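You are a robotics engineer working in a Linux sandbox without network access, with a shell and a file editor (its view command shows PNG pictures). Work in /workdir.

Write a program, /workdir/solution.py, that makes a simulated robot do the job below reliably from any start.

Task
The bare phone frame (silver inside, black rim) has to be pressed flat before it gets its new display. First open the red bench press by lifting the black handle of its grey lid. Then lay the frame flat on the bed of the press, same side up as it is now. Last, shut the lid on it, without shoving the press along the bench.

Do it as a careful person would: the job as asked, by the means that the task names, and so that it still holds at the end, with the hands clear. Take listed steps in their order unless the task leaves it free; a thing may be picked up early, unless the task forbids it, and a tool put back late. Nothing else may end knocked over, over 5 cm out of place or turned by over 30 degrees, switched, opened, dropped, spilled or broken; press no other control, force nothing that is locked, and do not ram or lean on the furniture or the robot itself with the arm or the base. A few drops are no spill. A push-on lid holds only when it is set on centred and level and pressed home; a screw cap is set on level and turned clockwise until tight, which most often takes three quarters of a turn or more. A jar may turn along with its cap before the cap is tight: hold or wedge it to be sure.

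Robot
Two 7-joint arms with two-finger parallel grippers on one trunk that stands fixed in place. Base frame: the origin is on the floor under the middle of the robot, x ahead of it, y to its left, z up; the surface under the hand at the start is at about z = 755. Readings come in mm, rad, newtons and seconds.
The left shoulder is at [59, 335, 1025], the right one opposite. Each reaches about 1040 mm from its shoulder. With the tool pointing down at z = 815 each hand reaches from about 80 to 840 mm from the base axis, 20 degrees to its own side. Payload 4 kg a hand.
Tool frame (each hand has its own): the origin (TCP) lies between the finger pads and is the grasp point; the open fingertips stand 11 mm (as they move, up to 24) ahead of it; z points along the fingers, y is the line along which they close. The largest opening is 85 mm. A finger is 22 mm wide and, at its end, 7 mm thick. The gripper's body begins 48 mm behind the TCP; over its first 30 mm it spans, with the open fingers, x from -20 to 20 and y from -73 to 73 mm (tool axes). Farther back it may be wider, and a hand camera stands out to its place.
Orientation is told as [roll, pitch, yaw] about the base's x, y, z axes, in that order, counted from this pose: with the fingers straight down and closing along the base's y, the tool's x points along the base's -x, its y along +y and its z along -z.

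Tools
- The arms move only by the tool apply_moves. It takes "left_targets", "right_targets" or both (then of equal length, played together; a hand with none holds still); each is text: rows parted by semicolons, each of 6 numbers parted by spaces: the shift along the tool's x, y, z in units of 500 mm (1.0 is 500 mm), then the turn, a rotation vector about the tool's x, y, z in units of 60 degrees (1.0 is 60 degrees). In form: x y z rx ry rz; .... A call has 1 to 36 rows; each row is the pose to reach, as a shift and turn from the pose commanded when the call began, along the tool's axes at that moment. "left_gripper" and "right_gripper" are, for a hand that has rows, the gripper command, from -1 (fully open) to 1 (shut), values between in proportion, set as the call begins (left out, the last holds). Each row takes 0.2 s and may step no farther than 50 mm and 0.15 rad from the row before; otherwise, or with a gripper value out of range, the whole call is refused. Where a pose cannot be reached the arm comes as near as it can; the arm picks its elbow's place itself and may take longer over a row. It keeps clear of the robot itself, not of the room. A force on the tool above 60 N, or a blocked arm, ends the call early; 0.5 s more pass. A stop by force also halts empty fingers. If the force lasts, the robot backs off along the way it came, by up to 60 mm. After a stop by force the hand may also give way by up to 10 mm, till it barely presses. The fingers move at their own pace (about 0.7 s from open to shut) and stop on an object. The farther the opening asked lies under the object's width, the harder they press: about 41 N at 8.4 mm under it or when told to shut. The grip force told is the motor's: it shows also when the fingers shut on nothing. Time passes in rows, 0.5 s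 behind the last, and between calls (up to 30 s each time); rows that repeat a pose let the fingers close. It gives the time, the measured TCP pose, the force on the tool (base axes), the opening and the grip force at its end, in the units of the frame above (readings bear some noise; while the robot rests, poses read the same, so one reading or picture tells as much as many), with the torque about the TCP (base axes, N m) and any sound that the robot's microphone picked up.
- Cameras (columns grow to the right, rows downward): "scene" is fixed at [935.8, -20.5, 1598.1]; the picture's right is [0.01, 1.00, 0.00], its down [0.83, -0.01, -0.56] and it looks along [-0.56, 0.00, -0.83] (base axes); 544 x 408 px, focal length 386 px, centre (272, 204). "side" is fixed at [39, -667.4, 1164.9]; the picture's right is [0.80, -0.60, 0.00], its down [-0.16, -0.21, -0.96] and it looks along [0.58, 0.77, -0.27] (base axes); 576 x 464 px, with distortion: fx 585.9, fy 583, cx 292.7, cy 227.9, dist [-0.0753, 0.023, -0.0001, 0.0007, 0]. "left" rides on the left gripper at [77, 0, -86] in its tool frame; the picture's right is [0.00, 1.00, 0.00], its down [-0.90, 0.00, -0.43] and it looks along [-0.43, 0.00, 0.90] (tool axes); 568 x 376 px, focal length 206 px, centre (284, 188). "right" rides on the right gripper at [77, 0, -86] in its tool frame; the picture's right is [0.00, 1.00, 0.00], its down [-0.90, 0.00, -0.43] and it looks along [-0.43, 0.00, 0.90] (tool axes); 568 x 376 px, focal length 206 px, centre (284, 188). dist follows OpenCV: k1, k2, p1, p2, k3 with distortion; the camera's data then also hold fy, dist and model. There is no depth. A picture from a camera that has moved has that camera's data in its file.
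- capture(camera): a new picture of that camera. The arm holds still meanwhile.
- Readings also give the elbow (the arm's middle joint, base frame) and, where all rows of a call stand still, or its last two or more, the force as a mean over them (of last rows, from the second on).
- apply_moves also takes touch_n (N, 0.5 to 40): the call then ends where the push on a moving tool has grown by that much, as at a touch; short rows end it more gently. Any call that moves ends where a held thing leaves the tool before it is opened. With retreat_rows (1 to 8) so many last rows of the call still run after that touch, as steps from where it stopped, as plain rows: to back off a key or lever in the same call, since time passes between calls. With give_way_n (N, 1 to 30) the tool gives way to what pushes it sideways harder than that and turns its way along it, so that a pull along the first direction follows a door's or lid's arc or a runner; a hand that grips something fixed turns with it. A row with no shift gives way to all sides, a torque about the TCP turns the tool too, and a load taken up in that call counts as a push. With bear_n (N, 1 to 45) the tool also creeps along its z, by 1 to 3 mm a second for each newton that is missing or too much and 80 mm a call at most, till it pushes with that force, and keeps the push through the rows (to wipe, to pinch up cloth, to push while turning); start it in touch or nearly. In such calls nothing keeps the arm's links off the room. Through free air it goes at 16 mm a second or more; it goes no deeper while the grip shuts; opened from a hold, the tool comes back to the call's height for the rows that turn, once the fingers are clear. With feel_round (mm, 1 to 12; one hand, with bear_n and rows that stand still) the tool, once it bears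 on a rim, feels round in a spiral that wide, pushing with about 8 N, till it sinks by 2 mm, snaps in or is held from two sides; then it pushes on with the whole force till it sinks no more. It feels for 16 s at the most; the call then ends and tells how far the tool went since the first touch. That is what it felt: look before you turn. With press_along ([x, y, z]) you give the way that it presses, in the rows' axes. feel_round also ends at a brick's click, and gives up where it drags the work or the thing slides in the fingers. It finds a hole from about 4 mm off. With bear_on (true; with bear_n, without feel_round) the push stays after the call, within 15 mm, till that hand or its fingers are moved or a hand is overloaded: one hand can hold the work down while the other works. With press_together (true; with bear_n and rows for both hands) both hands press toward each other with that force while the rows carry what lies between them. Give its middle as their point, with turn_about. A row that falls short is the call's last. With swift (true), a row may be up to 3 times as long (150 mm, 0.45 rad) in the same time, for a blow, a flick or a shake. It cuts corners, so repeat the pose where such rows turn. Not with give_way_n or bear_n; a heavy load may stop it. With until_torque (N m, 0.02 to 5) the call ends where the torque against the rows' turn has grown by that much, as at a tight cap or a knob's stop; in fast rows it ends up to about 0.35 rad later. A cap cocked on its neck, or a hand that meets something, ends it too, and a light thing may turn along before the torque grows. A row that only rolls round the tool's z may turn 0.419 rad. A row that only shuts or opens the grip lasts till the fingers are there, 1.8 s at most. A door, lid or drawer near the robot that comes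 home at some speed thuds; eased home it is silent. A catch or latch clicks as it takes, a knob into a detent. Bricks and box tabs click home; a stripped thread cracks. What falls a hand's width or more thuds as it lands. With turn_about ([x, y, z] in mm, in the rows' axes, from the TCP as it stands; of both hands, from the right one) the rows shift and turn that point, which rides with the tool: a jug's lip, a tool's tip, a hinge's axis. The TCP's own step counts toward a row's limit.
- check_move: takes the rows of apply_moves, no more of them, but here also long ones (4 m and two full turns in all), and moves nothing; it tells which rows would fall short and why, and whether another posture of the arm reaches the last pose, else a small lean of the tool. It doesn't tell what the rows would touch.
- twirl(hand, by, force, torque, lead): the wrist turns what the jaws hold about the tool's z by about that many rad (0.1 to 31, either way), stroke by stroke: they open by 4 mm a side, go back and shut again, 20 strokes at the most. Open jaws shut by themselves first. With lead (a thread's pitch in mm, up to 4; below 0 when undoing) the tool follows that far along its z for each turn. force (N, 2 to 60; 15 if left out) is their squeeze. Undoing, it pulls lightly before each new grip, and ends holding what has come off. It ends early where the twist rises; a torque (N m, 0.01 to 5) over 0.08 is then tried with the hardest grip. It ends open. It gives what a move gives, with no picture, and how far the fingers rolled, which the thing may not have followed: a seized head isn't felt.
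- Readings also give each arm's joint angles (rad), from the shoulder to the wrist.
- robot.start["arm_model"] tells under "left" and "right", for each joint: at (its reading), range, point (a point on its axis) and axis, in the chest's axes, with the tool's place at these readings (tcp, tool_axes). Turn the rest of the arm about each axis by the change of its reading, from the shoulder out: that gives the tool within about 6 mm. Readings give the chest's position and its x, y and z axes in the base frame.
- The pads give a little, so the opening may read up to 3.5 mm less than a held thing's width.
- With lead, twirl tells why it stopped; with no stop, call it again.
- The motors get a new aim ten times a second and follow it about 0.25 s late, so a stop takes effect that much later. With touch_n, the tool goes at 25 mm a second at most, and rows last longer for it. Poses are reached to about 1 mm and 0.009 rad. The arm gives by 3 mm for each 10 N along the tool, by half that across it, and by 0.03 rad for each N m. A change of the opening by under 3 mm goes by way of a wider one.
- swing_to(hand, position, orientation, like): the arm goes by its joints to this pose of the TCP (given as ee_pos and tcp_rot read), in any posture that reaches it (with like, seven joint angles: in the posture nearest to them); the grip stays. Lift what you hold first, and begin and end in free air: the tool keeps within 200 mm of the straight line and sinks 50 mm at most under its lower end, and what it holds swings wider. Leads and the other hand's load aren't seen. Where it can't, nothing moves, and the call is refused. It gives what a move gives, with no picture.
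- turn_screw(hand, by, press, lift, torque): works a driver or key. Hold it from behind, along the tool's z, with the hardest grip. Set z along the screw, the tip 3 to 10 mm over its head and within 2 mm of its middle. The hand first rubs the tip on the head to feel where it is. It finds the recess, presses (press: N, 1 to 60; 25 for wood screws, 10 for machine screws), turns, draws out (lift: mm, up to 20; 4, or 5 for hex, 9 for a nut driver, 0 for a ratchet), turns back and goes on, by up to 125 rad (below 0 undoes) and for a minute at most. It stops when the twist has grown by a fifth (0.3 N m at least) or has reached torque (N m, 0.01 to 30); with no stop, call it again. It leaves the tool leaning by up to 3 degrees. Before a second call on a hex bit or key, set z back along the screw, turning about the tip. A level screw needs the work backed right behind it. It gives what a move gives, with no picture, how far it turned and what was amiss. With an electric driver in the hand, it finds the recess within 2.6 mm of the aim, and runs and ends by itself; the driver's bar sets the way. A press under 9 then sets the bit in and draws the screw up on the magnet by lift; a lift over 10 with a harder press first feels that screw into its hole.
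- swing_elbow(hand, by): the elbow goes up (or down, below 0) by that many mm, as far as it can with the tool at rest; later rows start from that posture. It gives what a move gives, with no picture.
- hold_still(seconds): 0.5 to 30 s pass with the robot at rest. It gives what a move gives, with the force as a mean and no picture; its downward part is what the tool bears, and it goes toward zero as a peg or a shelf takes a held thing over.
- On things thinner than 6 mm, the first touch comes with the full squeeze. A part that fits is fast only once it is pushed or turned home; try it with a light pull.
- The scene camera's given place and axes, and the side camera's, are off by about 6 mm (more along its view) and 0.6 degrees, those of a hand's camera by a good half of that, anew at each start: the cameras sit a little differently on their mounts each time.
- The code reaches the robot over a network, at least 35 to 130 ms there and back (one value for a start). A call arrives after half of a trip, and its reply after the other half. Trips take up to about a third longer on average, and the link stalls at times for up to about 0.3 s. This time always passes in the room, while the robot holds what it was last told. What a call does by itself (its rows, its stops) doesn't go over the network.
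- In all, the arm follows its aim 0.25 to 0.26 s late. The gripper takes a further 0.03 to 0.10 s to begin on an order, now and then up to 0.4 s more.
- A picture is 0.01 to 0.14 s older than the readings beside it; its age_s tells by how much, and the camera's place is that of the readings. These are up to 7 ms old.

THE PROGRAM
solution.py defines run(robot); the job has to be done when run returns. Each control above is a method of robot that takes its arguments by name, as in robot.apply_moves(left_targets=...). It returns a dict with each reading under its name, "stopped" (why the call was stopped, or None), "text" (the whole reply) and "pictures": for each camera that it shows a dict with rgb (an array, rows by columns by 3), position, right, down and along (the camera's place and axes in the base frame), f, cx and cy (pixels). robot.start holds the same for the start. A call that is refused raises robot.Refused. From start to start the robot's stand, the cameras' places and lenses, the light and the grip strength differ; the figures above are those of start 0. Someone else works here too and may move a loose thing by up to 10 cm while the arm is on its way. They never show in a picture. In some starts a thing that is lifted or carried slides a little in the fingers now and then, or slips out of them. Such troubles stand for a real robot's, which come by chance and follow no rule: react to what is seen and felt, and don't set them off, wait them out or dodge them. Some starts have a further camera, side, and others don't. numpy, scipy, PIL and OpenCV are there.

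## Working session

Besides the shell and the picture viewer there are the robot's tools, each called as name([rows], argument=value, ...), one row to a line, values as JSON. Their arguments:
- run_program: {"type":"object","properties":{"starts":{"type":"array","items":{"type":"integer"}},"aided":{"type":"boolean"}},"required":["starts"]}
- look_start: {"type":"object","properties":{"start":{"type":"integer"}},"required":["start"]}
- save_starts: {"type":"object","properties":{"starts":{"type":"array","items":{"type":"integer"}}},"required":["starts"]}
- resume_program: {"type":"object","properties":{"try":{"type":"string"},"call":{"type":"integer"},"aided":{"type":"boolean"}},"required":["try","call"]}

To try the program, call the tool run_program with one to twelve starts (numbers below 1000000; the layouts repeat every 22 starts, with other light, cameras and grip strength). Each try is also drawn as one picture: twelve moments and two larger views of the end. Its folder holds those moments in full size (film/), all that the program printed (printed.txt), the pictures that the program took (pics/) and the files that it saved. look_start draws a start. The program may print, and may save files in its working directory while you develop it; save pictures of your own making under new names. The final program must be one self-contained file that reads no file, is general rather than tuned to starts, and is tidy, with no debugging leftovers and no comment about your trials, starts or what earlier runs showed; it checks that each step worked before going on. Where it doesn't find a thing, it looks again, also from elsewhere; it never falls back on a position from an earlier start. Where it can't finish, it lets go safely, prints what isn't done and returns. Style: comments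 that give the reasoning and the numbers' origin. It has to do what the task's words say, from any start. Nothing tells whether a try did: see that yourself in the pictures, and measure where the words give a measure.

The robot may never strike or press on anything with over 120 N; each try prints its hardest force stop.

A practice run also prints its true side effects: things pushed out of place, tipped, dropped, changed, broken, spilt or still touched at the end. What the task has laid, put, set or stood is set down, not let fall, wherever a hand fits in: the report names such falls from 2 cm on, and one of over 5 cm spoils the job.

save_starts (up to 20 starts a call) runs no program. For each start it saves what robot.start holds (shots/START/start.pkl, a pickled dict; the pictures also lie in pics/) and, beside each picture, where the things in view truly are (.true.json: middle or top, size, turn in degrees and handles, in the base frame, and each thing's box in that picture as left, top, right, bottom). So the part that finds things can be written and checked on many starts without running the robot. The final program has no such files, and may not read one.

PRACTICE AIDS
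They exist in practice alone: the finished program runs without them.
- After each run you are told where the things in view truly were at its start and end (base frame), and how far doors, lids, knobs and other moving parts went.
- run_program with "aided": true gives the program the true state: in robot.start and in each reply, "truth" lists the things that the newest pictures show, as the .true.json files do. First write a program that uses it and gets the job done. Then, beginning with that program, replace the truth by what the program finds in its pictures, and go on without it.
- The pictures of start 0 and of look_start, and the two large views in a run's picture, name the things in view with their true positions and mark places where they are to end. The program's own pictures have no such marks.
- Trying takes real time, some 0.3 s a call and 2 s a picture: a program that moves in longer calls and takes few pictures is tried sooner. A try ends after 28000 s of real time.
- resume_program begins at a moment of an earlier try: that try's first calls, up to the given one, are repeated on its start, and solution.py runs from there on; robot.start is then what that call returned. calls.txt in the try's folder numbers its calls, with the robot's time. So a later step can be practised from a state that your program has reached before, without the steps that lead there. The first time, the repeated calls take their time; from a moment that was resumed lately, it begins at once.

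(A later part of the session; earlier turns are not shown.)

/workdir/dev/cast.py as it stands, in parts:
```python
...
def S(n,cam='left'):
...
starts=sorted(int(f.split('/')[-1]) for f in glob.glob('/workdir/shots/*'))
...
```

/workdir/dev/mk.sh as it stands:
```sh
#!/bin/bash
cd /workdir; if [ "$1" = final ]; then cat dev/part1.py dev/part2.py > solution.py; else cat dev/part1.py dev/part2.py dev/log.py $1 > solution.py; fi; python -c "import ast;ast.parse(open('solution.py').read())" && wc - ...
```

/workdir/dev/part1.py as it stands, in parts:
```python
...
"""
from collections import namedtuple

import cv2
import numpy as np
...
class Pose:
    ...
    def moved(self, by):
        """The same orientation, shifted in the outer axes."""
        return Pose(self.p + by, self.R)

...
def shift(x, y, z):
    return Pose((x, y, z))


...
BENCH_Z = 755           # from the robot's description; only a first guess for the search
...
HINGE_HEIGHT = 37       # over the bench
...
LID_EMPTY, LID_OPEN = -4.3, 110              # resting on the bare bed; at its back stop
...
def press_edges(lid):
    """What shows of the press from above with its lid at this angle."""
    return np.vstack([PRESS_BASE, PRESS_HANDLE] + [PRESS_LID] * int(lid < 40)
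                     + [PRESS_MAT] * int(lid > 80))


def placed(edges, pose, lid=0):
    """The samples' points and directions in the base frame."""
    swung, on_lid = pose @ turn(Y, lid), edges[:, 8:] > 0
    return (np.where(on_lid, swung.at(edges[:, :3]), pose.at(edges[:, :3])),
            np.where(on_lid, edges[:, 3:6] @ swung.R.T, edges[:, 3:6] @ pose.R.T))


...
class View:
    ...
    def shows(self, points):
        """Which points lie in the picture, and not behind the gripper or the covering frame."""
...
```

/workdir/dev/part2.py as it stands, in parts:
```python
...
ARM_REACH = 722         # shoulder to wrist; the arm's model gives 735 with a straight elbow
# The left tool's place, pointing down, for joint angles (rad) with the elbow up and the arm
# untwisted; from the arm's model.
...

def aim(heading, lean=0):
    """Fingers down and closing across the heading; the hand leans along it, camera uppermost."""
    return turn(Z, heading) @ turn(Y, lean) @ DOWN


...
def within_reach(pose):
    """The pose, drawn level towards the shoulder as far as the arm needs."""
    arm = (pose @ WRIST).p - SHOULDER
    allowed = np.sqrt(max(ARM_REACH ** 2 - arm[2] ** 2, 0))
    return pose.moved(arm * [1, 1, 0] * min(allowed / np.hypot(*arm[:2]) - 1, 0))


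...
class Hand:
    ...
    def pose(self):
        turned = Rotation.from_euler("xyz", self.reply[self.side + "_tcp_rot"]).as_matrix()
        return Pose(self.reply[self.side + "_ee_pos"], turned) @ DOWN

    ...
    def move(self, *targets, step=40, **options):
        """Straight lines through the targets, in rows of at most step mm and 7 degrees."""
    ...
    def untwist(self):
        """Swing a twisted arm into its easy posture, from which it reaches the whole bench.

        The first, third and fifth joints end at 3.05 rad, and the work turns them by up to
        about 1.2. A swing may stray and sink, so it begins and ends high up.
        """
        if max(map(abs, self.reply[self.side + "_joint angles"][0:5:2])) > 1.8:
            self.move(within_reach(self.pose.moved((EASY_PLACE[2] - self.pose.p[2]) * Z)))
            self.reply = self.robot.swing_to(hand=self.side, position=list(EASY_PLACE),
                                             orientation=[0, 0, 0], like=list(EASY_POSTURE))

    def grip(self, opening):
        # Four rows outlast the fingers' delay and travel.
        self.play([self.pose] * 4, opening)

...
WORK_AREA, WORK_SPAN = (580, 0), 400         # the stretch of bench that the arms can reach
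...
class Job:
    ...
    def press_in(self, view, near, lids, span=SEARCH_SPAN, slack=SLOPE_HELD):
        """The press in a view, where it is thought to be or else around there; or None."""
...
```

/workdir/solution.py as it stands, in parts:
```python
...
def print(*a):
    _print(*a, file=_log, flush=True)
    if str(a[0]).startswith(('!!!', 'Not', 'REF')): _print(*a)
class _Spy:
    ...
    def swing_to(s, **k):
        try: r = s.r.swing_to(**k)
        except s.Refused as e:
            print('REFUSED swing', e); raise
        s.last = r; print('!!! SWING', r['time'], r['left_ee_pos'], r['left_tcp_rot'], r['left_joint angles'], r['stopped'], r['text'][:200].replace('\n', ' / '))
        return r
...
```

```bash
cd /workdir; python3 - <<'E'
s=open('dev/part2.py').read()
old=s[s.index("        if max(map(abs, self.reply[self.side + \"_joint angles\"]"):s.index("    def grip(self, opening):")]
new='''        if max(map(abs, self.reply[self.side + "_joint angles"][0:5:2])) > 1.8:
            self.move(within_reach(self.pose.moved((EASY_PLACE[2] - self.pose.p[2]) * Z)))
            with suppress(self.robot.Refused):      # nothing has moved, and it may do as it is
                self.reply = self.robot.swing_to(hand=self.side, position=EASY_PLACE,
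                                                 orientation=[0, 0, 0], like=EASY_POSTURE)

'''
s=s.replace(old,new)
old=s[s.index("# The left tool's place, pointing down"):s.index("def aim(")]
new='''# Joint angles (rad) with the left elbow up and the arm untwisted, and where the arm's model
# then has the tool, pointing down.
EASY_POSTURE, EASY_PLACE = [0, 0.25, -0.5, 1.4, 0.12, 1.52, 2.65], [435, 182, 1109]


'''
s=s.replace(old,new)
open('dev/part2.py','w').write(s)
s=open('dev/part1.py').read()
s=s.replace("from collections import namedtuple\n","from collections import namedtuple\nfrom contextlib import suppress\n")
open('dev/part1.py','w').write(s)
E
dev/mk.sh final; diff dev/solution_v1.py solution.py; awk 'length>100' solution.py; python3 -m pyflakes solution.py 2>&1 | head
cat > dev/t_all.py <<'E'
exec(open('/workdir/dev/cast.py').read().split("if __name__")[0])
class Fake: start={}
job=Job(Fake()); Q=[]
for n in starts[int(sys.argv[1])::2]:
    v=S(n); s=job.press_in(v,shift(*WORK_AREA,BENCH_Z+HINGE_HEIGHT),[LID_EMPTY],WORK_SPAN)
    vis=v.shows(placed(press_edges(LID_EMPTY),v.press,LID_EMPTY)[0]).mean()
    d=s and np.linalg.norm((s.pose.p-v.press.p)[:2])
    if not s or d>15 or s.quality<.6: print(n,'visible %.2f'%vis,s and 'q %.2f d %.0f'%(s.quality,d),flush=True)
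    else: Q.append((s.quality,d))
print(len(Q),np.min(Q,0),np.max(Q,0))
E
export OMP_NUM_THREADS=1 OPENBLAS_NUM_THREADS=1; timeout 550 python3 dev/t_all.py 0 > /tmp/a0.txt 2>&1 & timeout 550 python3 dev/t_all.py 1 > /tmp/a1.txt 2>&1; wait; cat /tmp/a0.txt /tmp/a1.txt
```

```text
940 solution.py
9a10
> from contextlib import suppress
185a187,188
>         # 5 grey levels stand clear of the grain left after the blur; dim edges rise by less.
>         self.least_rise = np.clip(np.median(green) / 16, 2, 5)
223,229d225
<     def tint(self, points):
<         """How far the colour at most of the points is from grey (0.1 is a tenth)."""
<         spots = self.project(points)[0].T[::-1]
<         white, red, green = (map_coordinates(channel, spots, order=1, mode="nearest")
<                              for channel in self.log)
<         return np.median(np.maximum(abs(red), green - white))
< 
250c246
<         return np.where(seen, high - low, 0)
---
>         return (high - low)[seen]
259,260c255,256
<         # A rise of 5 grey levels stands clear of the grain that is left after the blur.
<         found = seen & (abs(offsets[best]) < reach) & (rises.max(axis=1) > 5)
---
>         seen &= values.min(axis=1) < 245        # where glare burns the picture out, nothing shows
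>         found = seen & (abs(offsets[best]) < reach) & (rises.max(axis=1) > self.least_rise)
380,382c376,379
<     # A rough surface has edges everywhere and fits any model; the plate is told by its grey.
<     grey = view.tint(seen.pose.at(np.outer(np.arange(-65, 55, 5), X))) < 0.25
<     return seen._replace(quality=seen.quality * grey)
---
>     # A rough surface has edges everywhere and fits any model, but they are faint: up to 0.2,
>     # where silver against black gives about 0.9, whatever the colour of the light.
>     contrast = view.contrast(FRAME_DETAILS, seen.pose)
>     return seen._replace(quality=seen.quality * (np.sum(contrast > 0.3) > len(contrast) / 2))
397a395,397
> # Joint angles (rad) with the left elbow up and the arm untwisted, and where the arm's model
> # then has the tool, pointing down.
> EASY_POSTURE, EASY_PLACE = [0, 0.25, -0.5, 1.4, 0.12, 1.52, 2.65], [435, 182, 1109]
502a503,514
>     def untwist(self):
>         """Swing a twisted arm into its easy posture, from which it reaches the whole bench.
> 
>         The first, third and fifth joints end at 3.05 rad, and the work turns them by up to
>         about 1.2. A swing may stray and sink, so it begins and ends high up.
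>         """
>         if max(map(abs, self.reply[self.side + "_joint angles"][0:5:2])) > 1.8:
>             self.move(within_reach(self.pose.moved((EASY_PLACE[2] - self.pose.p[2]) * Z)))
>             with suppress(self.robot.Refused):      # nothing has moved, and it may do as it is
>                 self.reply = self.robot.swing_to(hand=self.side, position=EASY_PLACE,
>                                                  orientation=[0, 0, 0], like=EASY_POSTURE)
> 
590a603,604
>             if not seen:
>                 continue
592,600c606,612
<                 if seen:
<                     views.append(self.look_from(looking_at(seen.pose.at(BED.p), orientation, 165)))
<                     seen = self.press_in(views[-1], seen.pose, [LID_EMPTY])
<             if seen:
<                 seen = fit(views, press_edges(LID_EMPTY), seen.pose, SLOPE_HELD, LID_EMPTY,
<                            calibrate=True)
<                 if seen.quality > CERTAIN:
<                     self.press, self.hand.mount = seen.pose, seen.mount
<                     return
---
>                 views.append(self.look_from(looking_at(seen.pose.at(BED.p), orientation, 165)))
>                 seen = self.press_in(views[-1], seen.pose, [LID_EMPTY]) or seen
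>             seen = fit(views, press_edges(LID_EMPTY), seen.pose, SLOPE_HELD, LID_EMPTY,
>                        calibrate=True)
>             if seen.quality > CERTAIN:
>                 self.press, self.hand.mount = seen.pose, seen.mount
>                 return
901a914
>                 self.hand.untwist()
python3.13: No module named pyflakes
2010 visible 1.00 q 0.58 d 2
2052 visible 0.95 None
2114 visible 1.00 q 0.57 d 5
77 [0.65 0.57] [0.88 9.56]
15 visible 1.00 q 0.58 d 4
35 visible 1.00 q 0.55 d 3
2021 visible 1.00 q 0.56 d 3
2057 visible 1.00 q 0.57 d 4
2081 visible 1.00 q 0.55 d 4
2083 visible 0.86 q 0.57 d 6
2109 visible 0.99 q 0.59 d 5
73 [0.6  0.03] [0.88 7.97]
```

run_program(starts=[2052,28,31337,40404,51515,62626,73737,84848,95959,106060,217171,328282])

```text
start 2052: the program ran to its end; ended at 154 s after 82 calls; force stops 0; side effects: none; picture: runs/029_start2052/film.png
truly, at the start (base frame, mm): press lid middle [420.0, 10.0, 790.0], turned to -4.0 degrees (shut 0.0, open 110.0); phone frame middle [745.0, 21.0, 795.0], turned 90.0 degrees; press bed top [414.0, 10.0, 774.0], turned 90.0 degrees; steel screw dish middle [577.0, -150.0, 768.0], turned 90.0 degrees; bonding press middle [413.0, 10.0, 777.0], turned -90.0 degrees; glue tin middle [575.0, -235.0, 769.0], turned -90.0 degrees; steel tweezers middle [573.0, 110.0, 763.0], turned 86.0 degrees; tweezer arm middle [576.0, 99.0, 763.0], turned to -0.0 degrees (shut 0.0, open 4.0); blue glue brush middle [555.0, -18.0, 763.0], turned 92.0 degrees; spray head middle [801.0, -204.0, 884.0], turned 128.0 degrees; tape roll middle [712.0, -205.0, 770.0], turned 90.0 degrees; small black battery middle [717.0, -150.0, 762.0], turned 82.0 degrees; plain paper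 sheet middle [808.0, 164.0, 761.0]; laptop lid middle [779.0, 68.0, 788.0], turned to -0.0 degrees (shut 0.0, open 130.0); glass cleaner bottle middle [790.0, -190.0, 856.0], turned 128.0 degrees; ruled sheet middle [824.0, 157.0, 760.0]
truly, at the end (base frame, mm): press lid middle [419.0, 10.0, 793.0], turned to -0.3 degrees (shut 0.0, open 110.0); phone frame middle [414.0, 10.0, 778.0], turned 90.0 degrees; press bed top [414.0, 10.0, 774.0], turned 90.0 degrees; bonding press middle [413.0, 10.0, 777.0], turned -90.0 degrees; steel tweezers middle [573.0, 110.0, 763.0], turned 86.0 degrees; tweezer arm middle [576.0, 99.0, 763.0], turned to -0.0 degrees (shut 0.0, open 4.0); blue glue brush middle [555.0, -18.0, 763.0], turned 92.0 degrees; steel screw dish middle [577.0, -150.0, 768.0], turned 90.0 degrees; wireless charging pad middle [580.0, -550.0, 770.0], turned -90.0 degrees; laptop lid middle [779.0, 68.0, 788.0], turned to -0.0 degrees (shut 0.0, open 130.0); grey laptop middle [779.0, 68.0, 771.0], turned 85.0 degrees; glue tin middle [575.0, -235.0, 769.0], turned -90.0 degrees; test button middle [550.0, -660.0, 775.0], slid to -0.0 (shut 0.0, open 2.0); small black battery middle [717.0, -150.0, 762.0], turned 82.0 degrees; spray head middle [801.0, -204.0, 884.0], turned 128.0 degrees
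truly, parts that move: press lid turns from 0 (shut) to 110 (open) degrees: -4 at the start, -4 to 110 on the way, -0.3 at the end; tweezer arm turns from 0 (shut) to 4 (open) degrees: -0 at the start, -0 to -0 on the way, -0 at the end; laptop lid turns from 0 (shut) to 130 (open) degrees: -0 at the start, -0 to -0 on the way, -0 at the end; test button slides from 0 (shut) to 2 (open) mm: -0 at the start, -0 to -0 on the way, -0 at the end; new phone display flex cable turns from 0 (shut) to 170 (open) degrees: -0 at the start, -0 to -0 on the way, -0 at the end

start 28: the program ran to its end; ended at 160 s after 84 calls; force stops 0; side effects: none; picture: runs/029_start28/film.png
truly, at the start (base frame, mm): press lid middle [420.0, 10.0, 790.0], turned to -4.0 degrees (shut 0.0, open 110.0); phone frame middle [745.0, 21.0, 795.0], turned 90.0 degrees; press bed top [414.0, 10.0, 774.0], turned 90.0 degrees; steel screw dish middle [577.0, -150.0, 768.0], turned 90.0 degrees; bonding press middle [413.0, 10.0, 777.0], turned -90.0 degrees; glue tin middle [575.0, -235.0, 769.0], turned -90.0 degrees; blue glue brush middle [555.0, -18.0, 763.0], turned 92.0 degrees; steel tweezers middle [573.0, 110.0, 763.0], turned 86.0 degrees; tweezer arm middle [576.0, 99.0, 763.0], turned to -0.0 degrees (shut 0.0, open 4.0); spray head middle [801.0, -204.0, 884.0], turned 128.0 degrees; spray trigger middle [815.0, -222.0, 952.0], turned to -0.0 degrees (shut 0.0, open 22.0); tape roll middle [712.0, -205.0, 770.0], turned 90.0 degrees; small black battery middle [717.0, -150.0, 762.0], turned 82.0 degrees; glass cleaner bottle middle [790.0, -190.0, 856.0], turned 128.0 degrees
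truly, at the end (base frame, mm): press lid middle [419.0, 10.0, 793.0], turned to -0.3 degrees (shut 0.0, open 110.0); phone frame middle [414.0, 10.0, 778.0], turned 90.0 degrees; press bed top [414.0, 10.0, 774.0], turned 90.0 degrees; bonding press middle [413.0, 10.0, 777.0], turned -90.0 degrees; steel tweezers middle [573.0, 110.0, 763.0], turned 86.0 degrees; tweezer arm middle [576.0, 99.0, 763.0], turned to -0.0 degrees (shut 0.0, open 4.0); blue glue brush middle [555.0, -18.0, 763.0], turned 92.0 degrees; steel screw dish middle [577.0, -150.0, 768.0], turned 90.0 degrees; wireless charging pad middle [580.0, -550.0, 770.0], turned -90.0 degrees; laptop lid middle [779.0, 68.0, 788.0], turned to -0.0 degrees (shut 0.0, open 130.0); grey laptop middle [779.0, 68.0, 771.0], turned 85.0 degrees; glue tin middle [575.0, -235.0, 769.0], turned -90.0 degrees; test button middle [550.0, -660.0, 775.0], slid to -0.0 (shut 0.0, open 2.0); small black battery middle [717.0, -150.0, 762.0], turned 82.0 degrees; spray head middle [801.0, -204.0, 884.0], turned 128.0 degrees
truly, parts that move: press lid turns from 0 (shut) to 110 (open) degrees: -4 at the start, -4 to 110 on the way, -0.3 at the end; tweezer arm turns from 0 (shut) to 4 (open) degrees: -0 at the start, -0 to -0 on the way, -0 at the end; spray trigger turns from 0 (shut) to 22 (open) degrees: -0 at the start, -0 to -0 on the way, -0 at the end; test button slides from 0 (shut) to 2 (open) mm: -0 at the start, -0 to -0 on the way, -0 at the end; laptop lid turns from 0 (shut) to 130 (open) degrees: -0 at the start, -0 to -0 on the way, -0 at the end; new phone display flex cable turns from 0 (shut) to 170 (open) degrees: -0 at the start, -0 to -0 on the way, -0 at the end

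start 31337: the program ran to its end; ended at 178 s after 99 calls; force stops 0; side effects: none; picture: runs/029_start31337/film.png
truly, at the start (base frame, mm): press lid middle [420.0, 10.0, 790.0], turned to -4.0 degrees (shut 0.0, open 110.0); phone frame middle [745.0, 20.0, 795.0], turned 90.0 degrees; press bed top [414.0, 10.0, 774.0], turned 90.0 degrees; glue tin middle [575.0, -235.0, 769.0], turned -90.0 degrees; steel screw dish middle [577.0, -150.0, 768.0], turned 90.0 degrees; spray head middle [801.0, -205.0, 884.0], turned 128.0 degrees; spray trigger middle [815.0, -222.0, 952.0], turned to -0.0 degrees (shut 0.0, open 22.0); blue glue brush middle [555.0, -19.0, 763.0], turned 92.0 degrees; tape roll middle [712.0, -205.0, 770.0], turned 90.0 degrees; steel tweezers middle [573.0, 110.0, 763.0], turned 86.0 degrees; tweezer arm middle [576.0, 99.0, 763.0], turned to -0.0 degrees (shut 0.0, open 4.0); bonding press middle [413.0, 10.0, 777.0], turned -90.0 degrees; small black battery middle [717.0, -150.0, 762.0], turned 82.0 degrees; glass cleaner bottle middle [790.0, -190.0, 856.0], turned 128.0 degrees; white usb adapter middle [812.0, -240.0, 763.0], turned 90.0 degrees; yellow screen guard pack middle [847.0, -182.0, 761.0], turned 88.0 degrees
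truly, at the end (base frame, mm): press lid middle [419.0, 10.0, 793.0], turned to -0.3 degrees (shut 0.0, open 110.0); phone frame middle [417.0, 9.0, 778.0], turned 90.0 degrees; press bed top [414.0, 10.0, 774.0], turned 90.0 degrees; bonding press middle [413.0, 10.0, 777.0], turned -90.0 degrees; steel tweezers middle [573.0, 110.0, 763.0], turned 86.0 degrees; tweezer arm middle [576.0, 99.0, 763.0], turned to -0.0 degrees (shut 0.0, open 4.0); blue glue brush middle [555.0, -19.0, 763.0], turned 92.0 degrees; steel screw dish middle [577.0, -150.0, 768.0], turned 90.0 degrees; wireless charging pad middle [580.0, -550.0, 770.0], turned -90.0 degrees; laptop lid middle [779.0, 67.0, 788.0], turned to -0.0 degrees (shut 0.0, open 130.0); glue tin middle [575.0, -235.0, 769.0], turned -90.0 degrees; grey laptop middle [779.0, 67.0, 771.0], turned 85.0 degrees; test button middle [550.0, -660.0, 775.0], slid to -0.0 (shut 0.0, open 2.0); small black battery middle [717.0, -150.0, 762.0], turned 82.0 degrees; spray head middle [801.0, -205.0, 884.0], turned 128.0 degrees
truly, parts that move: press lid turns from 0 (shut) to 110 (open) degrees: -4 at the start, -4 to 110 on the way, -0.3 at the end; spray trigger turns from 0 (shut) to 22 (open) degrees: -0 at the start, -0 to -0 on the way, -0 at the end; tweezer arm turns from 0 (shut) to 4 (open) degrees: -0 at the start, -0 to -0 on the way, -0 at the end; test button slides from 0 (shut) to 2 (open) mm: -0 at the start, -0 to -0 on the way, -0 at the end; laptop lid turns from 0 (shut) to 130 (open) degrees: -0 at the start, -0 to -0 on the way, -0 at the end

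start 40404: the program ran to its end; ended at 151 s after 82 calls; force stops 0; side effects: none; picture: runs/029_start40404/film.png
truly, at the start (base frame, mm): press lid middle [370.0, -40.0, 790.0], turned to -4.0 degrees (shut 0.0, open 110.0); phone frame middle [695.0, -29.0, 795.0], turned 90.0 degrees; press bed top [364.0, -40.0, 774.0], turned 90.0 degrees; glue tin middle [525.0, -285.0, 769.0], turned -90.0 degrees; spray head middle [751.0, -254.0, 884.0], turned 128.0 degrees; steel screw dish middle [527.0, -200.0, 768.0], turned 90.0 degrees; spray trigger middle [765.0, -272.0, 952.0], turned to -0.0 degrees (shut 0.0, open 22.0); tape roll middle [662.0, -255.0, 770.0], turned 90.0 degrees; glass cleaner bottle middle [740.0, -240.0, 856.0], turned 128.0 degrees; blue glue brush middle [505.0, -68.0, 763.0], turned 92.0 degrees; small black battery middle [667.0, -200.0, 762.0], turned 82.0 degrees; steel tweezers middle [523.0, 60.0, 763.0], turned 86.0 degrees; tweezer arm middle [526.0, 49.0, 763.0], turned to -0.0 degrees (shut 0.0, open 4.0); bonding press middle [363.0, -40.0, 777.0], turned -90.0 degrees; white usb adapter middle [762.0, -290.0, 763.0], turned 90.0 degrees; yellow screen guard pack middle [797.0, -232.0, 761.0], turned 88.0 degrees
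truly, at the end (base frame, mm): press lid middle [369.0, -40.0, 793.0], turned to -0.3 degrees (shut 0.0, open 110.0); phone frame middle [365.0, -43.0, 778.0], turned 90.0 degrees; press bed top [364.0, -40.0, 774.0], turned 90.0 degrees; bonding press middle [363.0, -40.0, 777.0], turned -90.0 degrees; steel tweezers middle [523.0, 60.0, 763.0], turned 86.0 degrees; tweezer arm middle [526.0, 49.0, 763.0], turned to -0.0 degrees (shut 0.0, open 4.0); blue glue brush middle [505.0, -68.0, 763.0], turned 92.0 degrees; steel screw dish middle [527.0, -200.0, 768.0], turned 90.0 degrees; glue tin middle [525.0, -285.0, 769.0], turned -90.0 degrees; wireless charging pad middle [530.0, -600.0, 770.0], turned -90.0 degrees; laptop lid middle [729.0, 18.0, 788.0], turned to -0.0 degrees (shut 0.0, open 130.0); grey laptop middle [729.0, 18.0, 771.0], turned 85.0 degrees; spray head middle [751.0, -254.0, 884.0], turned 128.0 degrees; small black battery middle [667.0, -200.0, 762.0], turned 82.0 degrees; spray trigger middle [765.0, -272.0, 952.0], turned to -0.0 degrees (shut 0.0, open 22.0); test button middle [500.0, -710.0, 775.0], slid to -0.0 (shut 0.0, open 2.0)
truly, parts that move: press lid turns from 0 (shut) to 110 (open) degrees: -4 at the start, -4 to 110 on the way, -0.3 at the end; spray trigger turns from 0 (shut) to 22 (open) degrees: -0 at the start, -0 to -0 on the way, -0 at the end; tweezer arm turns from 0 (shut) to 4 (open) degrees: -0 at the start, -0 to -0 on the way, -0 at the end; laptop lid turns from 0 (shut) to 130 (open) degrees: -0 at the start, -0 to -0 on the way, -0 at the end; test button slides from 0 (shut) to 2 (open) mm: -0 at the start, -0 to -0 on the way, -0 at the end; new phone display flex cable turns from 0 (shut) to 170 (open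) degrees: -0 at the start, -0 to -0 on the way, -0 at the end

start 51515: the program ran to its end; ended at 151 s after 82 calls; force stops 0; side effects: none; picture: runs/029_start51515/film.png
truly, at the start (base frame, mm): press lid middle [370.0, 10.0, 790.0], turned to -4.0 degrees (shut 0.0, open 110.0); phone frame middle [695.0, 21.0, 795.0], turned 90.0 degrees; press bed top [364.0, 10.0, 774.0], turned 90.0 degrees; spray head middle [751.0, -204.0, 884.0], turned 128.0 degrees; glue tin middle [525.0, -235.0, 769.0], turned -90.0 degrees; steel screw dish middle [527.0, -150.0, 768.0], turned 90.0 degrees; spray trigger middle [765.0, -222.0, 952.0], turned to -0.0 degrees (shut 0.0, open 22.0); steel tweezers middle [523.0, 110.0, 763.0], turned 86.0 degrees; tweezer arm middle [526.0, 99.0, 763.0], turned to -0.0 degrees (shut 0.0, open 4.0); tape roll middle [662.0, -205.0, 770.0], turned 90.0 degrees; glass cleaner bottle middle [740.0, -190.0, 856.0], turned 128.0 degrees; small black battery middle [667.0, -150.0, 762.0], turned 82.0 degrees; blue glue brush middle [505.0, -18.0, 763.0], turned 92.0 degrees; bonding press middle [363.0, 10.0, 777.0], turned -90.0 degrees; white usb adapter middle [762.0, -240.0, 763.0], turned 90.0 degrees; laptop lid middle [729.0, 68.0, 788.0], turned to -0.0 degrees (shut 0.0, open 130.0)
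truly, at the end (base frame, mm): press lid middle [369.0, 10.0, 793.0], turned to -0.3 degrees (shut 0.0, open 110.0); phone frame middle [364.0, 11.0, 778.0], turned 90.0 degrees; press bed top [364.0, 10.0, 774.0], turned 90.0 degrees; bonding press middle [363.0, 10.0, 777.0], turned -90.0 degrees; steel tweezers middle [523.0, 110.0, 763.0], turned 86.0 degrees; tweezer arm middle [526.0, 99.0, 763.0], turned to -0.0 degrees (shut 0.0, open 4.0); blue glue brush middle [505.0, -18.0, 763.0], turned 92.0 degrees; steel screw dish middle [527.0, -150.0, 768.0], turned 90.0 degrees; wireless charging pad middle [530.0, -550.0, 770.0], turned -90.0 degrees; glue tin middle [525.0, -235.0, 769.0], turned -90.0 degrees; laptop lid middle [729.0, 68.0, 788.0], turned to -0.0 degrees (shut 0.0, open 130.0); test button middle [500.0, -660.0, 775.0], slid to -0.0 (shut 0.0, open 2.0); grey laptop middle [729.0, 68.0, 771.0], turned 85.0 degrees; small black battery middle [667.0, -150.0, 762.0], turned 82.0 degrees; spray head middle [751.0, -204.0, 884.0], turned 128.0 degrees
truly, parts that move: press lid turns from 0 (shut) to 110 (open) degrees: -4 at the start, -4 to 110 on the way, -0.3 at the end; spray trigger turns from 0 (shut) to 22 (open) degrees: -0 at the start, -0 to -0 on the way, -0 at the end; tweezer arm turns from 0 (shut) to 4 (open) degrees: -0 at the start, -0 to -0 on the way, -0 at the end; laptop lid turns from 0 (shut) to 130 (open) degrees: -0 at the start, -0 to -0 on the way, -0 at the end; test button slides from 0 (shut) to 2 (open) mm: -0 at the start, -0 to -0 on the way, -0 at the end; new phone display flex cable turns from 0 (shut) to 170 (open) degrees: -0 at the start, -0 to -0 on the way, -0 at the end

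start 62626: the program ran to its end; ended at 149 s after 82 calls; force stops 0; side effects: none; picture: runs/029_start62626/film.png
truly, at the start (base frame, mm): press lid middle [370.0, -40.0, 790.0], turned to -4.0 degrees (shut 0.0, open 110.0); phone frame middle [695.0, -29.0, 795.0], turned 90.0 degrees; press bed top [364.0, -40.0, 774.0], turned 90.0 degrees; spray head middle [751.0, -254.0, 884.0], turned 128.0 degrees; spray trigger middle [765.0, -272.0, 952.0], turned to -0.0 degrees (shut 0.0, open 22.0); glue tin middle [525.0, -285.0, 769.0], turned -90.0 degrees; steel screw dish middle [527.0, -200.0, 768.0], turned 90.0 degrees; tape roll middle [662.0, -255.0, 770.0], turned 90.0 degrees; glass cleaner bottle middle [740.0, -240.0, 856.0], turned 128.0 degrees; small black battery middle [667.0, -200.0, 762.0], turned 82.0 degrees; blue glue brush middle [505.0, -68.0, 763.0], turned 92.0 degrees; steel tweezers middle [523.0, 60.0, 763.0], turned 86.0 degrees; tweezer arm middle [526.0, 49.0, 763.0], turned to -0.0 degrees (shut 0.0, open 4.0); white usb adapter middle [762.0, -290.0, 763.0], turned 90.0 degrees; bonding press middle [363.0, -40.0, 777.0], turned -90.0 degrees; yellow screen guard pack middle [797.0, -232.0, 761.0], turned 88.0 degrees
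truly, at the end (base frame, mm): press lid middle [369.0, -40.0, 793.0], turned to -0.3 degrees (shut 0.0, open 110.0); phone frame middle [365.0, -39.0, 778.0], turned 91.0 degrees; press bed top [364.0, -40.0, 774.0], turned 90.0 degrees; bonding press middle [363.0, -40.0, 777.0], turned -90.0 degrees; steel tweezers middle [523.0, 60.0, 763.0], turned 86.0 degrees; tweezer arm middle [526.0, 49.0, 763.0], turned to -0.0 degrees (shut 0.0, open 4.0); blue glue brush middle [505.0, -68.0, 763.0], turned 92.0 degrees; steel screw dish middle [527.0, -200.0, 768.0], turned 90.0 degrees; glue tin middle [525.0, -285.0, 769.0], turned -90.0 degrees; wireless charging pad middle [530.0, -600.0, 770.0], turned -90.0 degrees; laptop lid middle [729.0, 18.0, 788.0], turned to -0.0 degrees (shut 0.0, open 130.0); grey laptop middle [729.0, 18.0, 771.0], turned 85.0 degrees; spray head middle [751.0, -254.0, 884.0], turned 128.0 degrees; spray trigger middle [765.0, -272.0, 952.0], turned to -0.0 degrees (shut 0.0, open 22.0); small black battery middle [667.0, -200.0, 762.0], turned 82.0 degrees
truly, parts that move: press lid turns from 0 (shut) to 110 (open) degrees: -4 at the start, -4 to 110 on the way, -0.3 at the end; spray trigger turns from 0 (shut) to 22 (open) degrees: -0 at the start, -0 to -0 on the way, -0 at the end; tweezer arm turns from 0 (shut) to 4 (open) degrees: -0 at the start, -0 to -0 on the way, -0 at the end; laptop lid turns from 0 (shut) to 130 (open) degrees: -0 at the start, -0 to -0 on the way, -0 at the end; new phone display flex cable turns from 0 (shut) to 170 (open) degrees: -0 at the start, -0 to -0 on the way, -0 at the end

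start 73737: the program ran to its end; ended at 151 s after 82 calls; force stops 0; side effects: none; picture: runs/029_start73737/film.png
truly, at the start (base frame, mm): press lid middle [370.0, 10.0, 790.0], turned to -4.0 degrees (shut 0.0, open 110.0); phone frame middle [695.0, 20.0, 795.0], turned 90.0 degrees; press bed top [364.0, 10.0, 774.0], turned 90.0 degrees; steel tweezers middle [523.0, 110.0, 763.0], turned 86.0 degrees; tweezer arm middle [526.0, 99.0, 763.0], turned to -0.0 degrees (shut 0.0, open 4.0); blue glue brush middle [505.0, -19.0, 763.0], turned 92.0 degrees; spray head middle [751.0, -205.0, 884.0], turned 128.0 degrees; steel screw dish middle [527.0, -150.0, 768.0], turned 90.0 degrees; bonding press middle [363.0, 10.0, 777.0], turned -90.0 degrees; laptop lid middle [729.0, 67.0, 788.0], turned to -0.0 degrees (shut 0.0, open 130.0); glue tin middle [525.0, -235.0, 769.0], turned -90.0 degrees; grey laptop middle [729.0, 67.0, 771.0], turned 85.0 degrees; plain paper sheet middle [758.0, 163.0, 761.0]; spray trigger middle [765.0, -222.0, 952.0], turned to -0.0 degrees (shut 0.0, open 22.0); ruled sheet middle [774.0, 156.0, 760.0]; tape roll middle [662.0, -205.0, 770.0], turned 90.0 degrees
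truly, at the end (base frame, mm): press lid middle [369.0, 10.0, 793.0], turned to -0.3 degrees (shut 0.0, open 110.0); phone frame middle [364.0, 9.0, 778.0], turned 90.0 degrees; press bed top [364.0, 10.0, 774.0], turned 90.0 degrees; bonding press middle [363.0, 10.0, 777.0], turned -90.0 degrees; steel tweezers middle [523.0, 110.0, 763.0], turned 86.0 degrees; tweezer arm middle [526.0, 99.0, 763.0], turned to -0.0 degrees (shut 0.0, open 4.0); blue glue brush middle [505.0, -19.0, 763.0], turned 92.0 degrees; steel screw dish middle [527.0, -150.0, 768.0], turned 90.0 degrees; wireless charging pad middle [530.0, -550.0, 770.0], turned -90.0 degrees; glue tin middle [525.0, -235.0, 769.0], turned -90.0 degrees; laptop lid middle [729.0, 67.0, 788.0], turned to -0.0 degrees (shut 0.0, open 130.0); grey laptop middle [729.0, 67.0, 771.0], turned 85.0 degrees; test button middle [500.0, -660.0, 775.0], slid to -0.0 (shut 0.0, open 2.0); small black battery middle [667.0, -150.0, 762.0], turned 82.0 degrees; spray head middle [751.0, -205.0, 884.0], turned 128.0 degrees
truly, parts that move: press lid turns from 0 (shut) to 110 (open) degrees: -4 at the start, -4 to 110 on the way, -0.3 at the end; tweezer arm turns from 0 (shut) to 4 (open) degrees: -0 at the start, -0 to -0 on the way, -0 at the end; laptop lid turns from 0 (shut) to 130 (open) degrees: -0 at the start, -0 to -0 on the way, -0 at the end; spray trigger turns from 0 (shut) to 22 (open) degrees: -0 at the start, -0 to -0 on the way, -0 at the end; test button slides from 0 (shut) to 2 (open) mm: -0 at the start, -0 to -0 on the way, -0 at the end

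start 84848: the program ran to its end; ended at 174 s after 99 calls; force stops 0; side effects: none; picture: runs/029_start84848/film.png
truly, at the start (base frame, mm): press lid middle [370.0, -40.0, 790.0], turned to -4.0 degrees (shut 0.0, open 110.0); phone frame middle [695.0, -29.0, 795.0], turned 90.0 degrees; press bed top [364.0, -40.0, 774.0], turned 90.0 degrees; spray head middle [751.0, -254.0, 884.0], turned 128.0 degrees; glue tin middle [525.0, -285.0, 769.0], turned -90.0 degrees; spray trigger middle [765.0, -272.0, 952.0], turned to -0.0 degrees (shut 0.0, open 22.0); steel screw dish middle [527.0, -200.0, 768.0], turned 90.0 degrees; tape roll middle [662.0, -255.0, 770.0], turned 90.0 degrees; steel tweezers middle [523.0, 60.0, 763.0], turned 86.0 degrees; tweezer arm middle [526.0, 49.0, 763.0], turned to -0.0 degrees (shut 0.0, open 4.0); glass cleaner bottle middle [740.0, -240.0, 856.0], turned 128.0 degrees; small black battery middle [667.0, -200.0, 762.0], turned 82.0 degrees; wireless charging pad middle [530.0, -600.0, 770.0], turned -90.0 degrees; white usb adapter middle [762.0, -290.0, 763.0], turned 90.0 degrees; blue glue brush middle [505.0, -68.0, 763.0], turned 92.0 degrees; laptop lid middle [729.0, 18.0, 788.0], turned to -0.0 degrees (shut 0.0, open 130.0)
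truly, at the end (base frame, mm): press lid middle [369.0, -40.0, 793.0], turned to -0.3 degrees (shut 0.0, open 110.0); phone frame middle [364.0, -40.0, 778.0], turned 90.0 degrees; press bed top [364.0, -40.0, 774.0], turned 90.0 degrees; bonding press middle [363.0, -40.0, 777.0], turned -90.0 degrees; steel tweezers middle [523.0, 60.0, 763.0], turned 86.0 degrees; tweezer arm middle [526.0, 49.0, 763.0], turned to -0.0 degrees (shut 0.0, open 4.0); blue glue brush middle [505.0, -68.0, 763.0], turned 92.0 degrees; steel screw dish middle [527.0, -200.0, 768.0], turned 90.0 degrees; glue tin middle [525.0, -285.0, 769.0], turned -90.0 degrees; wireless charging pad middle [530.0, -600.0, 770.0], turned -90.0 degrees; laptop lid middle [729.0, 18.0, 788.0], turned to -0.0 degrees (shut 0.0, open 130.0); grey laptop middle [729.0, 18.0, 771.0], turned 85.0 degrees; spray head middle [751.0, -254.0, 884.0], turned 128.0 degrees; spray trigger middle [765.0, -272.0, 952.0], turned to -0.0 degrees (shut 0.0, open 22.0); small black battery middle [667.0, -200.0, 762.0], turned 82.0 degrees
truly, parts that move: press lid turns from 0 (shut) to 110 (open) degrees: -4 at the start, -4 to 110 on the way, -0.3 at the end; spray trigger turns from 0 (shut) to 22 (open) degrees: -0 at the start, -0 to -0 on the way, -0 at the end; tweezer arm turns from 0 (shut) to 4 (open) degrees: -0 at the start, -0 to -0 on the way, -0 at the end; laptop lid turns from 0 (shut) to 130 (open) degrees: -0 at the start, -0 to -0 on the way, -0 at the end; new phone display flex cable turns from 0 (shut) to 170 (open) degrees: -0 at the start, -0 to -0 on the way, -0 at the end

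start 95959: the program ran to its end; ended at 149 s after 82 calls; force stops 0; side effects: none; picture: runs/029_start95959/film.png
truly, at the start (base frame, mm): press lid middle [370.0, 10.0, 790.0], turned to -4.0 degrees (shut 0.0, open 110.0); phone frame middle [695.0, 20.0, 795.0], turned 90.0 degrees; press bed top [364.0, 10.0, 774.0], turned 90.0 degrees; spray head middle [751.0, -205.0, 884.0], turned 128.0 degrees; glue tin middle [525.0, -235.0, 769.0], turned -90.0 degrees; spray trigger middle [765.0, -222.0, 952.0], turned to -0.0 degrees (shut 0.0, open 22.0); steel screw dish middle [527.0, -150.0, 768.0], turned 90.0 degrees; steel tweezers middle [523.0, 110.0, 763.0], turned 86.0 degrees; tweezer arm middle [526.0, 99.0, 763.0], turned to -0.0 degrees (shut 0.0, open 4.0); tape roll middle [662.0, -205.0, 770.0], turned 90.0 degrees; glass cleaner bottle middle [740.0, -190.0, 856.0], turned 128.0 degrees; small black battery middle [667.0, -150.0, 762.0], turned 82.0 degrees; blue glue brush middle [505.0, -19.0, 763.0], turned 92.0 degrees; bonding press middle [363.0, 10.0, 777.0], turned -90.0 degrees; laptop lid middle [729.0, 67.0, 788.0], turned to -0.0 degrees (shut 0.0, open 130.0); plain paper sheet middle [758.0, 163.0, 761.0]
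truly, at the end (base frame, mm): press lid middle [369.0, 10.0, 793.0], turned to -0.3 degrees (shut 0.0, open 110.0); phone frame middle [364.0, 9.0, 778.0], turned 90.0 degrees; press bed top [364.0, 10.0, 774.0], turned 90.0 degrees; bonding press middle [363.0, 10.0, 777.0], turned -90.0 degrees; steel tweezers middle [523.0, 110.0, 763.0], turned 86.0 degrees; blue glue brush middle [505.0, -19.0, 763.0], turned 92.0 degrees; tweezer arm middle [526.0, 99.0, 763.0], turned to -0.0 degrees (shut 0.0, open 4.0); steel screw dish middle [527.0, -150.0, 768.0], turned 90.0 degrees; wireless charging pad middle [530.0, -550.0, 770.0], turned -90.0 degrees; glue tin middle [525.0, -235.0, 769.0], turned -90.0 degrees; laptop lid middle [729.0, 67.0, 788.0], turned to -0.0 degrees (shut 0.0, open 130.0); test button middle [500.0, -660.0, 775.0], slid to -0.0 (shut 0.0, open 2.0); grey laptop middle [729.0, 67.0, 771.0], turned 85.0 degrees; small black battery middle [667.0, -150.0, 762.0], turned 82.0 degrees; spray head middle [751.0, -205.0, 884.0], turned 128.0 degrees
truly, parts that move: press lid turns from 0 (shut) to 110 (open) degrees: -4 at the start, -4 to 110 on the way, -0.3 at the end; spray trigger turns from 0 (shut) to 22 (open) degrees: -0 at the start, -0 to -0 on the way, -0 at the end; tweezer arm turns from 0 (shut) to 4 (open) degrees: -0 at the start, -0 to -0 on the way, -0 at the end; laptop lid turns from 0 (shut) to 130 (open) degrees: -0 at the start, -0 to -0 on the way, -0 at the end; test button slides from 0 (shut) to 2 (open) mm: -0 at the start, -0 to -0 on the way, -0 at the end

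start 106060: the program ran to its end; ended at 152 s after 82 calls; force stops 0; side effects: none; picture: runs/029_start106060/film.png
truly, at the start (base frame, mm): press lid middle [370.0, 10.0, 790.0], turned to -4.0 degrees (shut 0.0, open 110.0); phone frame middle [695.0, 20.0, 795.0], turned 90.0 degrees; press bed top [364.0, 10.0, 774.0], turned 90.0 degrees; spray head middle [751.0, -205.0, 884.0], turned 128.0 degrees; glue tin middle [525.0, -235.0, 769.0], turned -90.0 degrees; spray trigger middle [765.0, -222.0, 952.0], turned to -0.0 degrees (shut 0.0, open 22.0); steel screw dish middle [527.0, -150.0, 768.0], turned 90.0 degrees; tape roll middle [662.0, -205.0, 770.0], turned 90.0 degrees; glass cleaner bottle middle [740.0, -190.0, 856.0], turned 128.0 degrees; small black battery middle [667.0, -150.0, 762.0], turned 82.0 degrees; blue glue brush middle [505.0, -19.0, 763.0], turned 92.0 degrees; steel tweezers middle [523.0, 110.0, 763.0], turned 86.0 degrees; tweezer arm middle [526.0, 99.0, 763.0], turned to -0.0 degrees (shut 0.0, open 4.0); bonding press middle [363.0, 10.0, 777.0], turned -90.0 degrees; white usb adapter middle [762.0, -240.0, 763.0], turned 90.0 degrees; yellow screen guard pack middle [797.0, -182.0, 761.0], turned 88.0 degrees
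truly, at the end (base frame, mm): press lid middle [369.0, 10.0, 793.0], turned to -0.3 degrees (shut 0.0, open 110.0); phone frame middle [364.0, 10.0, 778.0], turned 90.0 degrees; press bed top [364.0, 10.0, 774.0], turned 90.0 degrees; bonding press middle [363.0, 10.0, 777.0], turned -90.0 degrees; steel tweezers middle [523.0, 110.0, 763.0], turned 86.0 degrees; tweezer arm middle [526.0, 99.0, 763.0], turned to -0.0 degrees (shut 0.0, open 4.0); blue glue brush middle [505.0, -19.0, 763.0], turned 92.0 degrees; steel screw dish middle [527.0, -150.0, 768.0], turned 90.0 degrees; wireless charging pad middle [530.0, -550.0, 770.0], turned -90.0 degrees; glue tin middle [525.0, -235.0, 769.0], turned -90.0 degrees; laptop lid middle [729.0, 67.0, 788.0], turned to -0.0 degrees (shut 0.0, open 130.0); grey laptop middle [729.0, 67.0, 771.0], turned 85.0 degrees; test button middle [500.0, -660.0, 775.0], slid to -0.0 (shut 0.0, open 2.0); small black battery middle [667.0, -150.0, 762.0], turned 82.0 degrees; spray head middle [751.0, -205.0, 884.0], turned 128.0 degrees
truly, parts that move: press lid turns from 0 (shut) to 110 (open) degrees: -4 at the start, -4 to 110 on the way, -0.3 at the end; spray trigger turns from 0 (shut) to 22 (open) degrees: -0 at the start, -0 to -0 on the way, -0 at the end; tweezer arm turns from 0 (shut) to 4 (open) degrees: -0 at the start, -0 to -0 on the way, -0 at the end; test button slides from 0 (shut) to 2 (open) mm: -0 at the start, -0 to -0 on the way, -0 at the end; laptop lid turns from 0 (shut) to 130 (open) degrees: -0 at the start, -0 to -0 on the way, -0 at the end; new phone display flex cable turns from 0 (shut) to 170 (open) degrees: -0 at the start, -0 to -0 on the way, -0 at the end

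start 217171: the program ran to its end; ended at 269 s after 162 calls; force stops 0; side effects: none; picture: runs/029_start217171/film.png
truly, at the start (base frame, mm): press lid middle [420.0, 10.0, 790.0], turned to -4.0 degrees (shut 0.0, open 110.0); phone frame middle [745.0, 20.0, 795.0], turned 90.0 degrees; press bed top [414.0, 10.0, 774.0], turned 90.0 degrees; steel tweezers middle [573.0, 110.0, 763.0], turned 86.0 degrees; tweezer arm middle [576.0, 99.0, 763.0], turned to -0.0 degrees (shut 0.0, open 4.0); steel screw dish middle [577.0, -150.0, 768.0], turned 90.0 degrees; bonding press middle [413.0, 10.0, 777.0], turned -90.0 degrees; glue tin middle [575.0, -235.0, 769.0], turned -90.0 degrees; blue glue brush middle [555.0, -19.0, 763.0], turned 92.0 degrees; spray head middle [801.0, -205.0, 884.0], turned 128.0 degrees; spray trigger middle [815.0, -222.0, 952.0], turned to -0.0 degrees (shut 0.0, open 22.0); tape roll middle [712.0, -205.0, 770.0], turned 90.0 degrees; small black battery middle [717.0, -150.0, 762.0], turned 82.0 degrees; glass cleaner bottle middle [790.0, -190.0, 856.0], turned 128.0 degrees; laptop lid middle [779.0, 67.0, 788.0], turned to -0.0 degrees (shut 0.0, open 130.0); plain paper sheet middle [808.0, 163.0, 761.0]
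truly, at the end (base frame, mm): press lid middle [419.0, 10.0, 793.0], turned to -0.3 degrees (shut 0.0, open 110.0); phone frame middle [415.0, 11.0, 778.0], turned 90.0 degrees; press bed top [414.0, 10.0, 774.0], turned 90.0 degrees; bonding press middle [413.0, 10.0, 777.0], turned -90.0 degrees; steel tweezers middle [573.0, 110.0, 763.0], turned 86.0 degrees; tweezer arm middle [576.0, 99.0, 763.0], turned to -0.0 degrees (shut 0.0, open 4.0); blue glue brush middle [555.0, -19.0, 763.0], turned 92.0 degrees; steel screw dish middle [577.0, -150.0, 768.0], turned 90.0 degrees; wireless charging pad middle [580.0, -550.0, 770.0], turned -90.0 degrees; laptop lid middle [779.0, 67.0, 788.0], turned to -0.0 degrees (shut 0.0, open 130.0); grey laptop middle [779.0, 67.0, 771.0], turned 85.0 degrees; glue tin middle [575.0, -235.0, 769.0], turned -90.0 degrees; test button middle [550.0, -660.0, 775.0], slid to -0.0 (shut 0.0, open 2.0); small black battery middle [717.0, -150.0, 762.0], turned 82.0 degrees; spray head middle [801.0, -205.0, 884.0], turned 128.0 degrees
truly, parts that move: press lid turns from 0 (shut) to 110 (open) degrees: -4 at the start, -4 to 110 on the way, -0.3 at the end; tweezer arm turns from 0 (shut) to 4 (open) degrees: -0 at the start, -0 to -0 on the way, -0 at the end; spray trigger turns from 0 (shut) to 22 (open) degrees: -0 at the start, -0 to -0 on the way, -0 at the end; laptop lid turns from 0 (shut) to 130 (open) degrees: -0 at the start, -0 to -0 on the way, -0 at the end; test button slides from 0 (shut) to 2 (open) mm: -0 at the start, -0 to -0 on the way, -0 at the end; new phone display flex cable turns from 0 (shut) to 170 (open) degrees: -0 at the start, -0 to -0 on the way, -0 at the end

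start 328282: the program ran to its end; ended at 155 s after 82 calls; force stops 0; side effects: none; picture: runs/029_start328282/film.png
truly, at the start (base frame, mm): press lid middle [370.0, 10.0, 790.0], turned to -4.0 degrees (shut 0.0, open 110.0); phone frame middle [695.0, 20.0, 795.0], turned 90.0 degrees; press bed top [364.0, 10.0, 774.0], turned 90.0 degrees; spray head middle [751.0, -205.0, 884.0], turned 128.0 degrees; steel screw dish middle [527.0, -150.0, 768.0], turned 90.0 degrees; glue tin middle [525.0, -235.0, 769.0], turned -90.0 degrees; spray trigger middle [765.0, -222.0, 952.0], turned to -0.0 degrees (shut 0.0, open 22.0); steel tweezers middle [523.0, 110.0, 763.0], turned 86.0 degrees; tweezer arm middle [526.0, 99.0, 763.0], turned to -0.0 degrees (shut 0.0, open 4.0); tape roll middle [662.0, -205.0, 770.0], turned 90.0 degrees; glass cleaner bottle middle [740.0, -190.0, 856.0], turned 128.0 degrees; small black battery middle [667.0, -150.0, 762.0], turned 82.0 degrees; blue glue brush middle [505.0, -19.0, 763.0], turned 92.0 degrees; bonding press middle [363.0, 10.0, 777.0], turned -90.0 degrees; laptop lid middle [729.0, 67.0, 788.0], turned to -0.0 degrees (shut 0.0, open 130.0); grey laptop middle [729.0, 67.0, 771.0], turned 85.0 degrees
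truly, at the end (base frame, mm): press lid middle [369.0, 10.0, 793.0], turned to -0.3 degrees (shut 0.0, open 110.0); phone frame middle [365.0, 10.0, 778.0], turned 90.0 degrees; press bed top [364.0, 10.0, 774.0], turned 90.0 degrees; bonding press middle [363.0, 10.0, 777.0], turned -90.0 degrees; steel tweezers middle [523.0, 110.0, 763.0], turned 86.0 degrees; tweezer arm middle [526.0, 99.0, 763.0], turned to -0.0 degrees (shut 0.0, open 4.0); blue glue brush middle [505.0, -19.0, 763.0], turned 92.0 degrees; steel screw dish middle [527.0, -150.0, 768.0], turned 90.0 degrees; wireless charging pad middle [530.0, -550.0, 770.0], turned -90.0 degrees; glue tin middle [525.0, -235.0, 769.0], turned -90.0 degrees; laptop lid middle [729.0, 67.0, 788.0], turned to -0.0 degrees (shut 0.0, open 130.0); grey laptop middle [729.0, 67.0, 771.0], turned 85.0 degrees; test button middle [500.0, -660.0, 775.0], slid to -0.0 (shut 0.0, open 2.0); small black battery middle [667.0, -150.0, 762.0], turned 82.0 degrees; spray head middle [751.0, -205.0, 884.0], turned 128.0 degrees
truly, parts that move: press lid turns from 0 (shut) to 110 (open) degrees: -4 at the start, -4 to 110 on the way, -0.3 at the end; spray trigger turns from 0 (shut) to 22 (open) degrees: -0 at the start, -0 to -0 on the way, -0 at the end; tweezer arm turns from 0 (shut) to 4 (open) degrees: -0 at the start, -0 to -0 on the way, -0 at the end; laptop lid turns from 0 (shut) to 130 (open) degrees: -0 at the start, -0 to -0 on the way, -0 at the end; test button slides from 0 (shut) to 2 (open) mm: -0 at the start, -0 to -0 on the way, -0 at the end
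```

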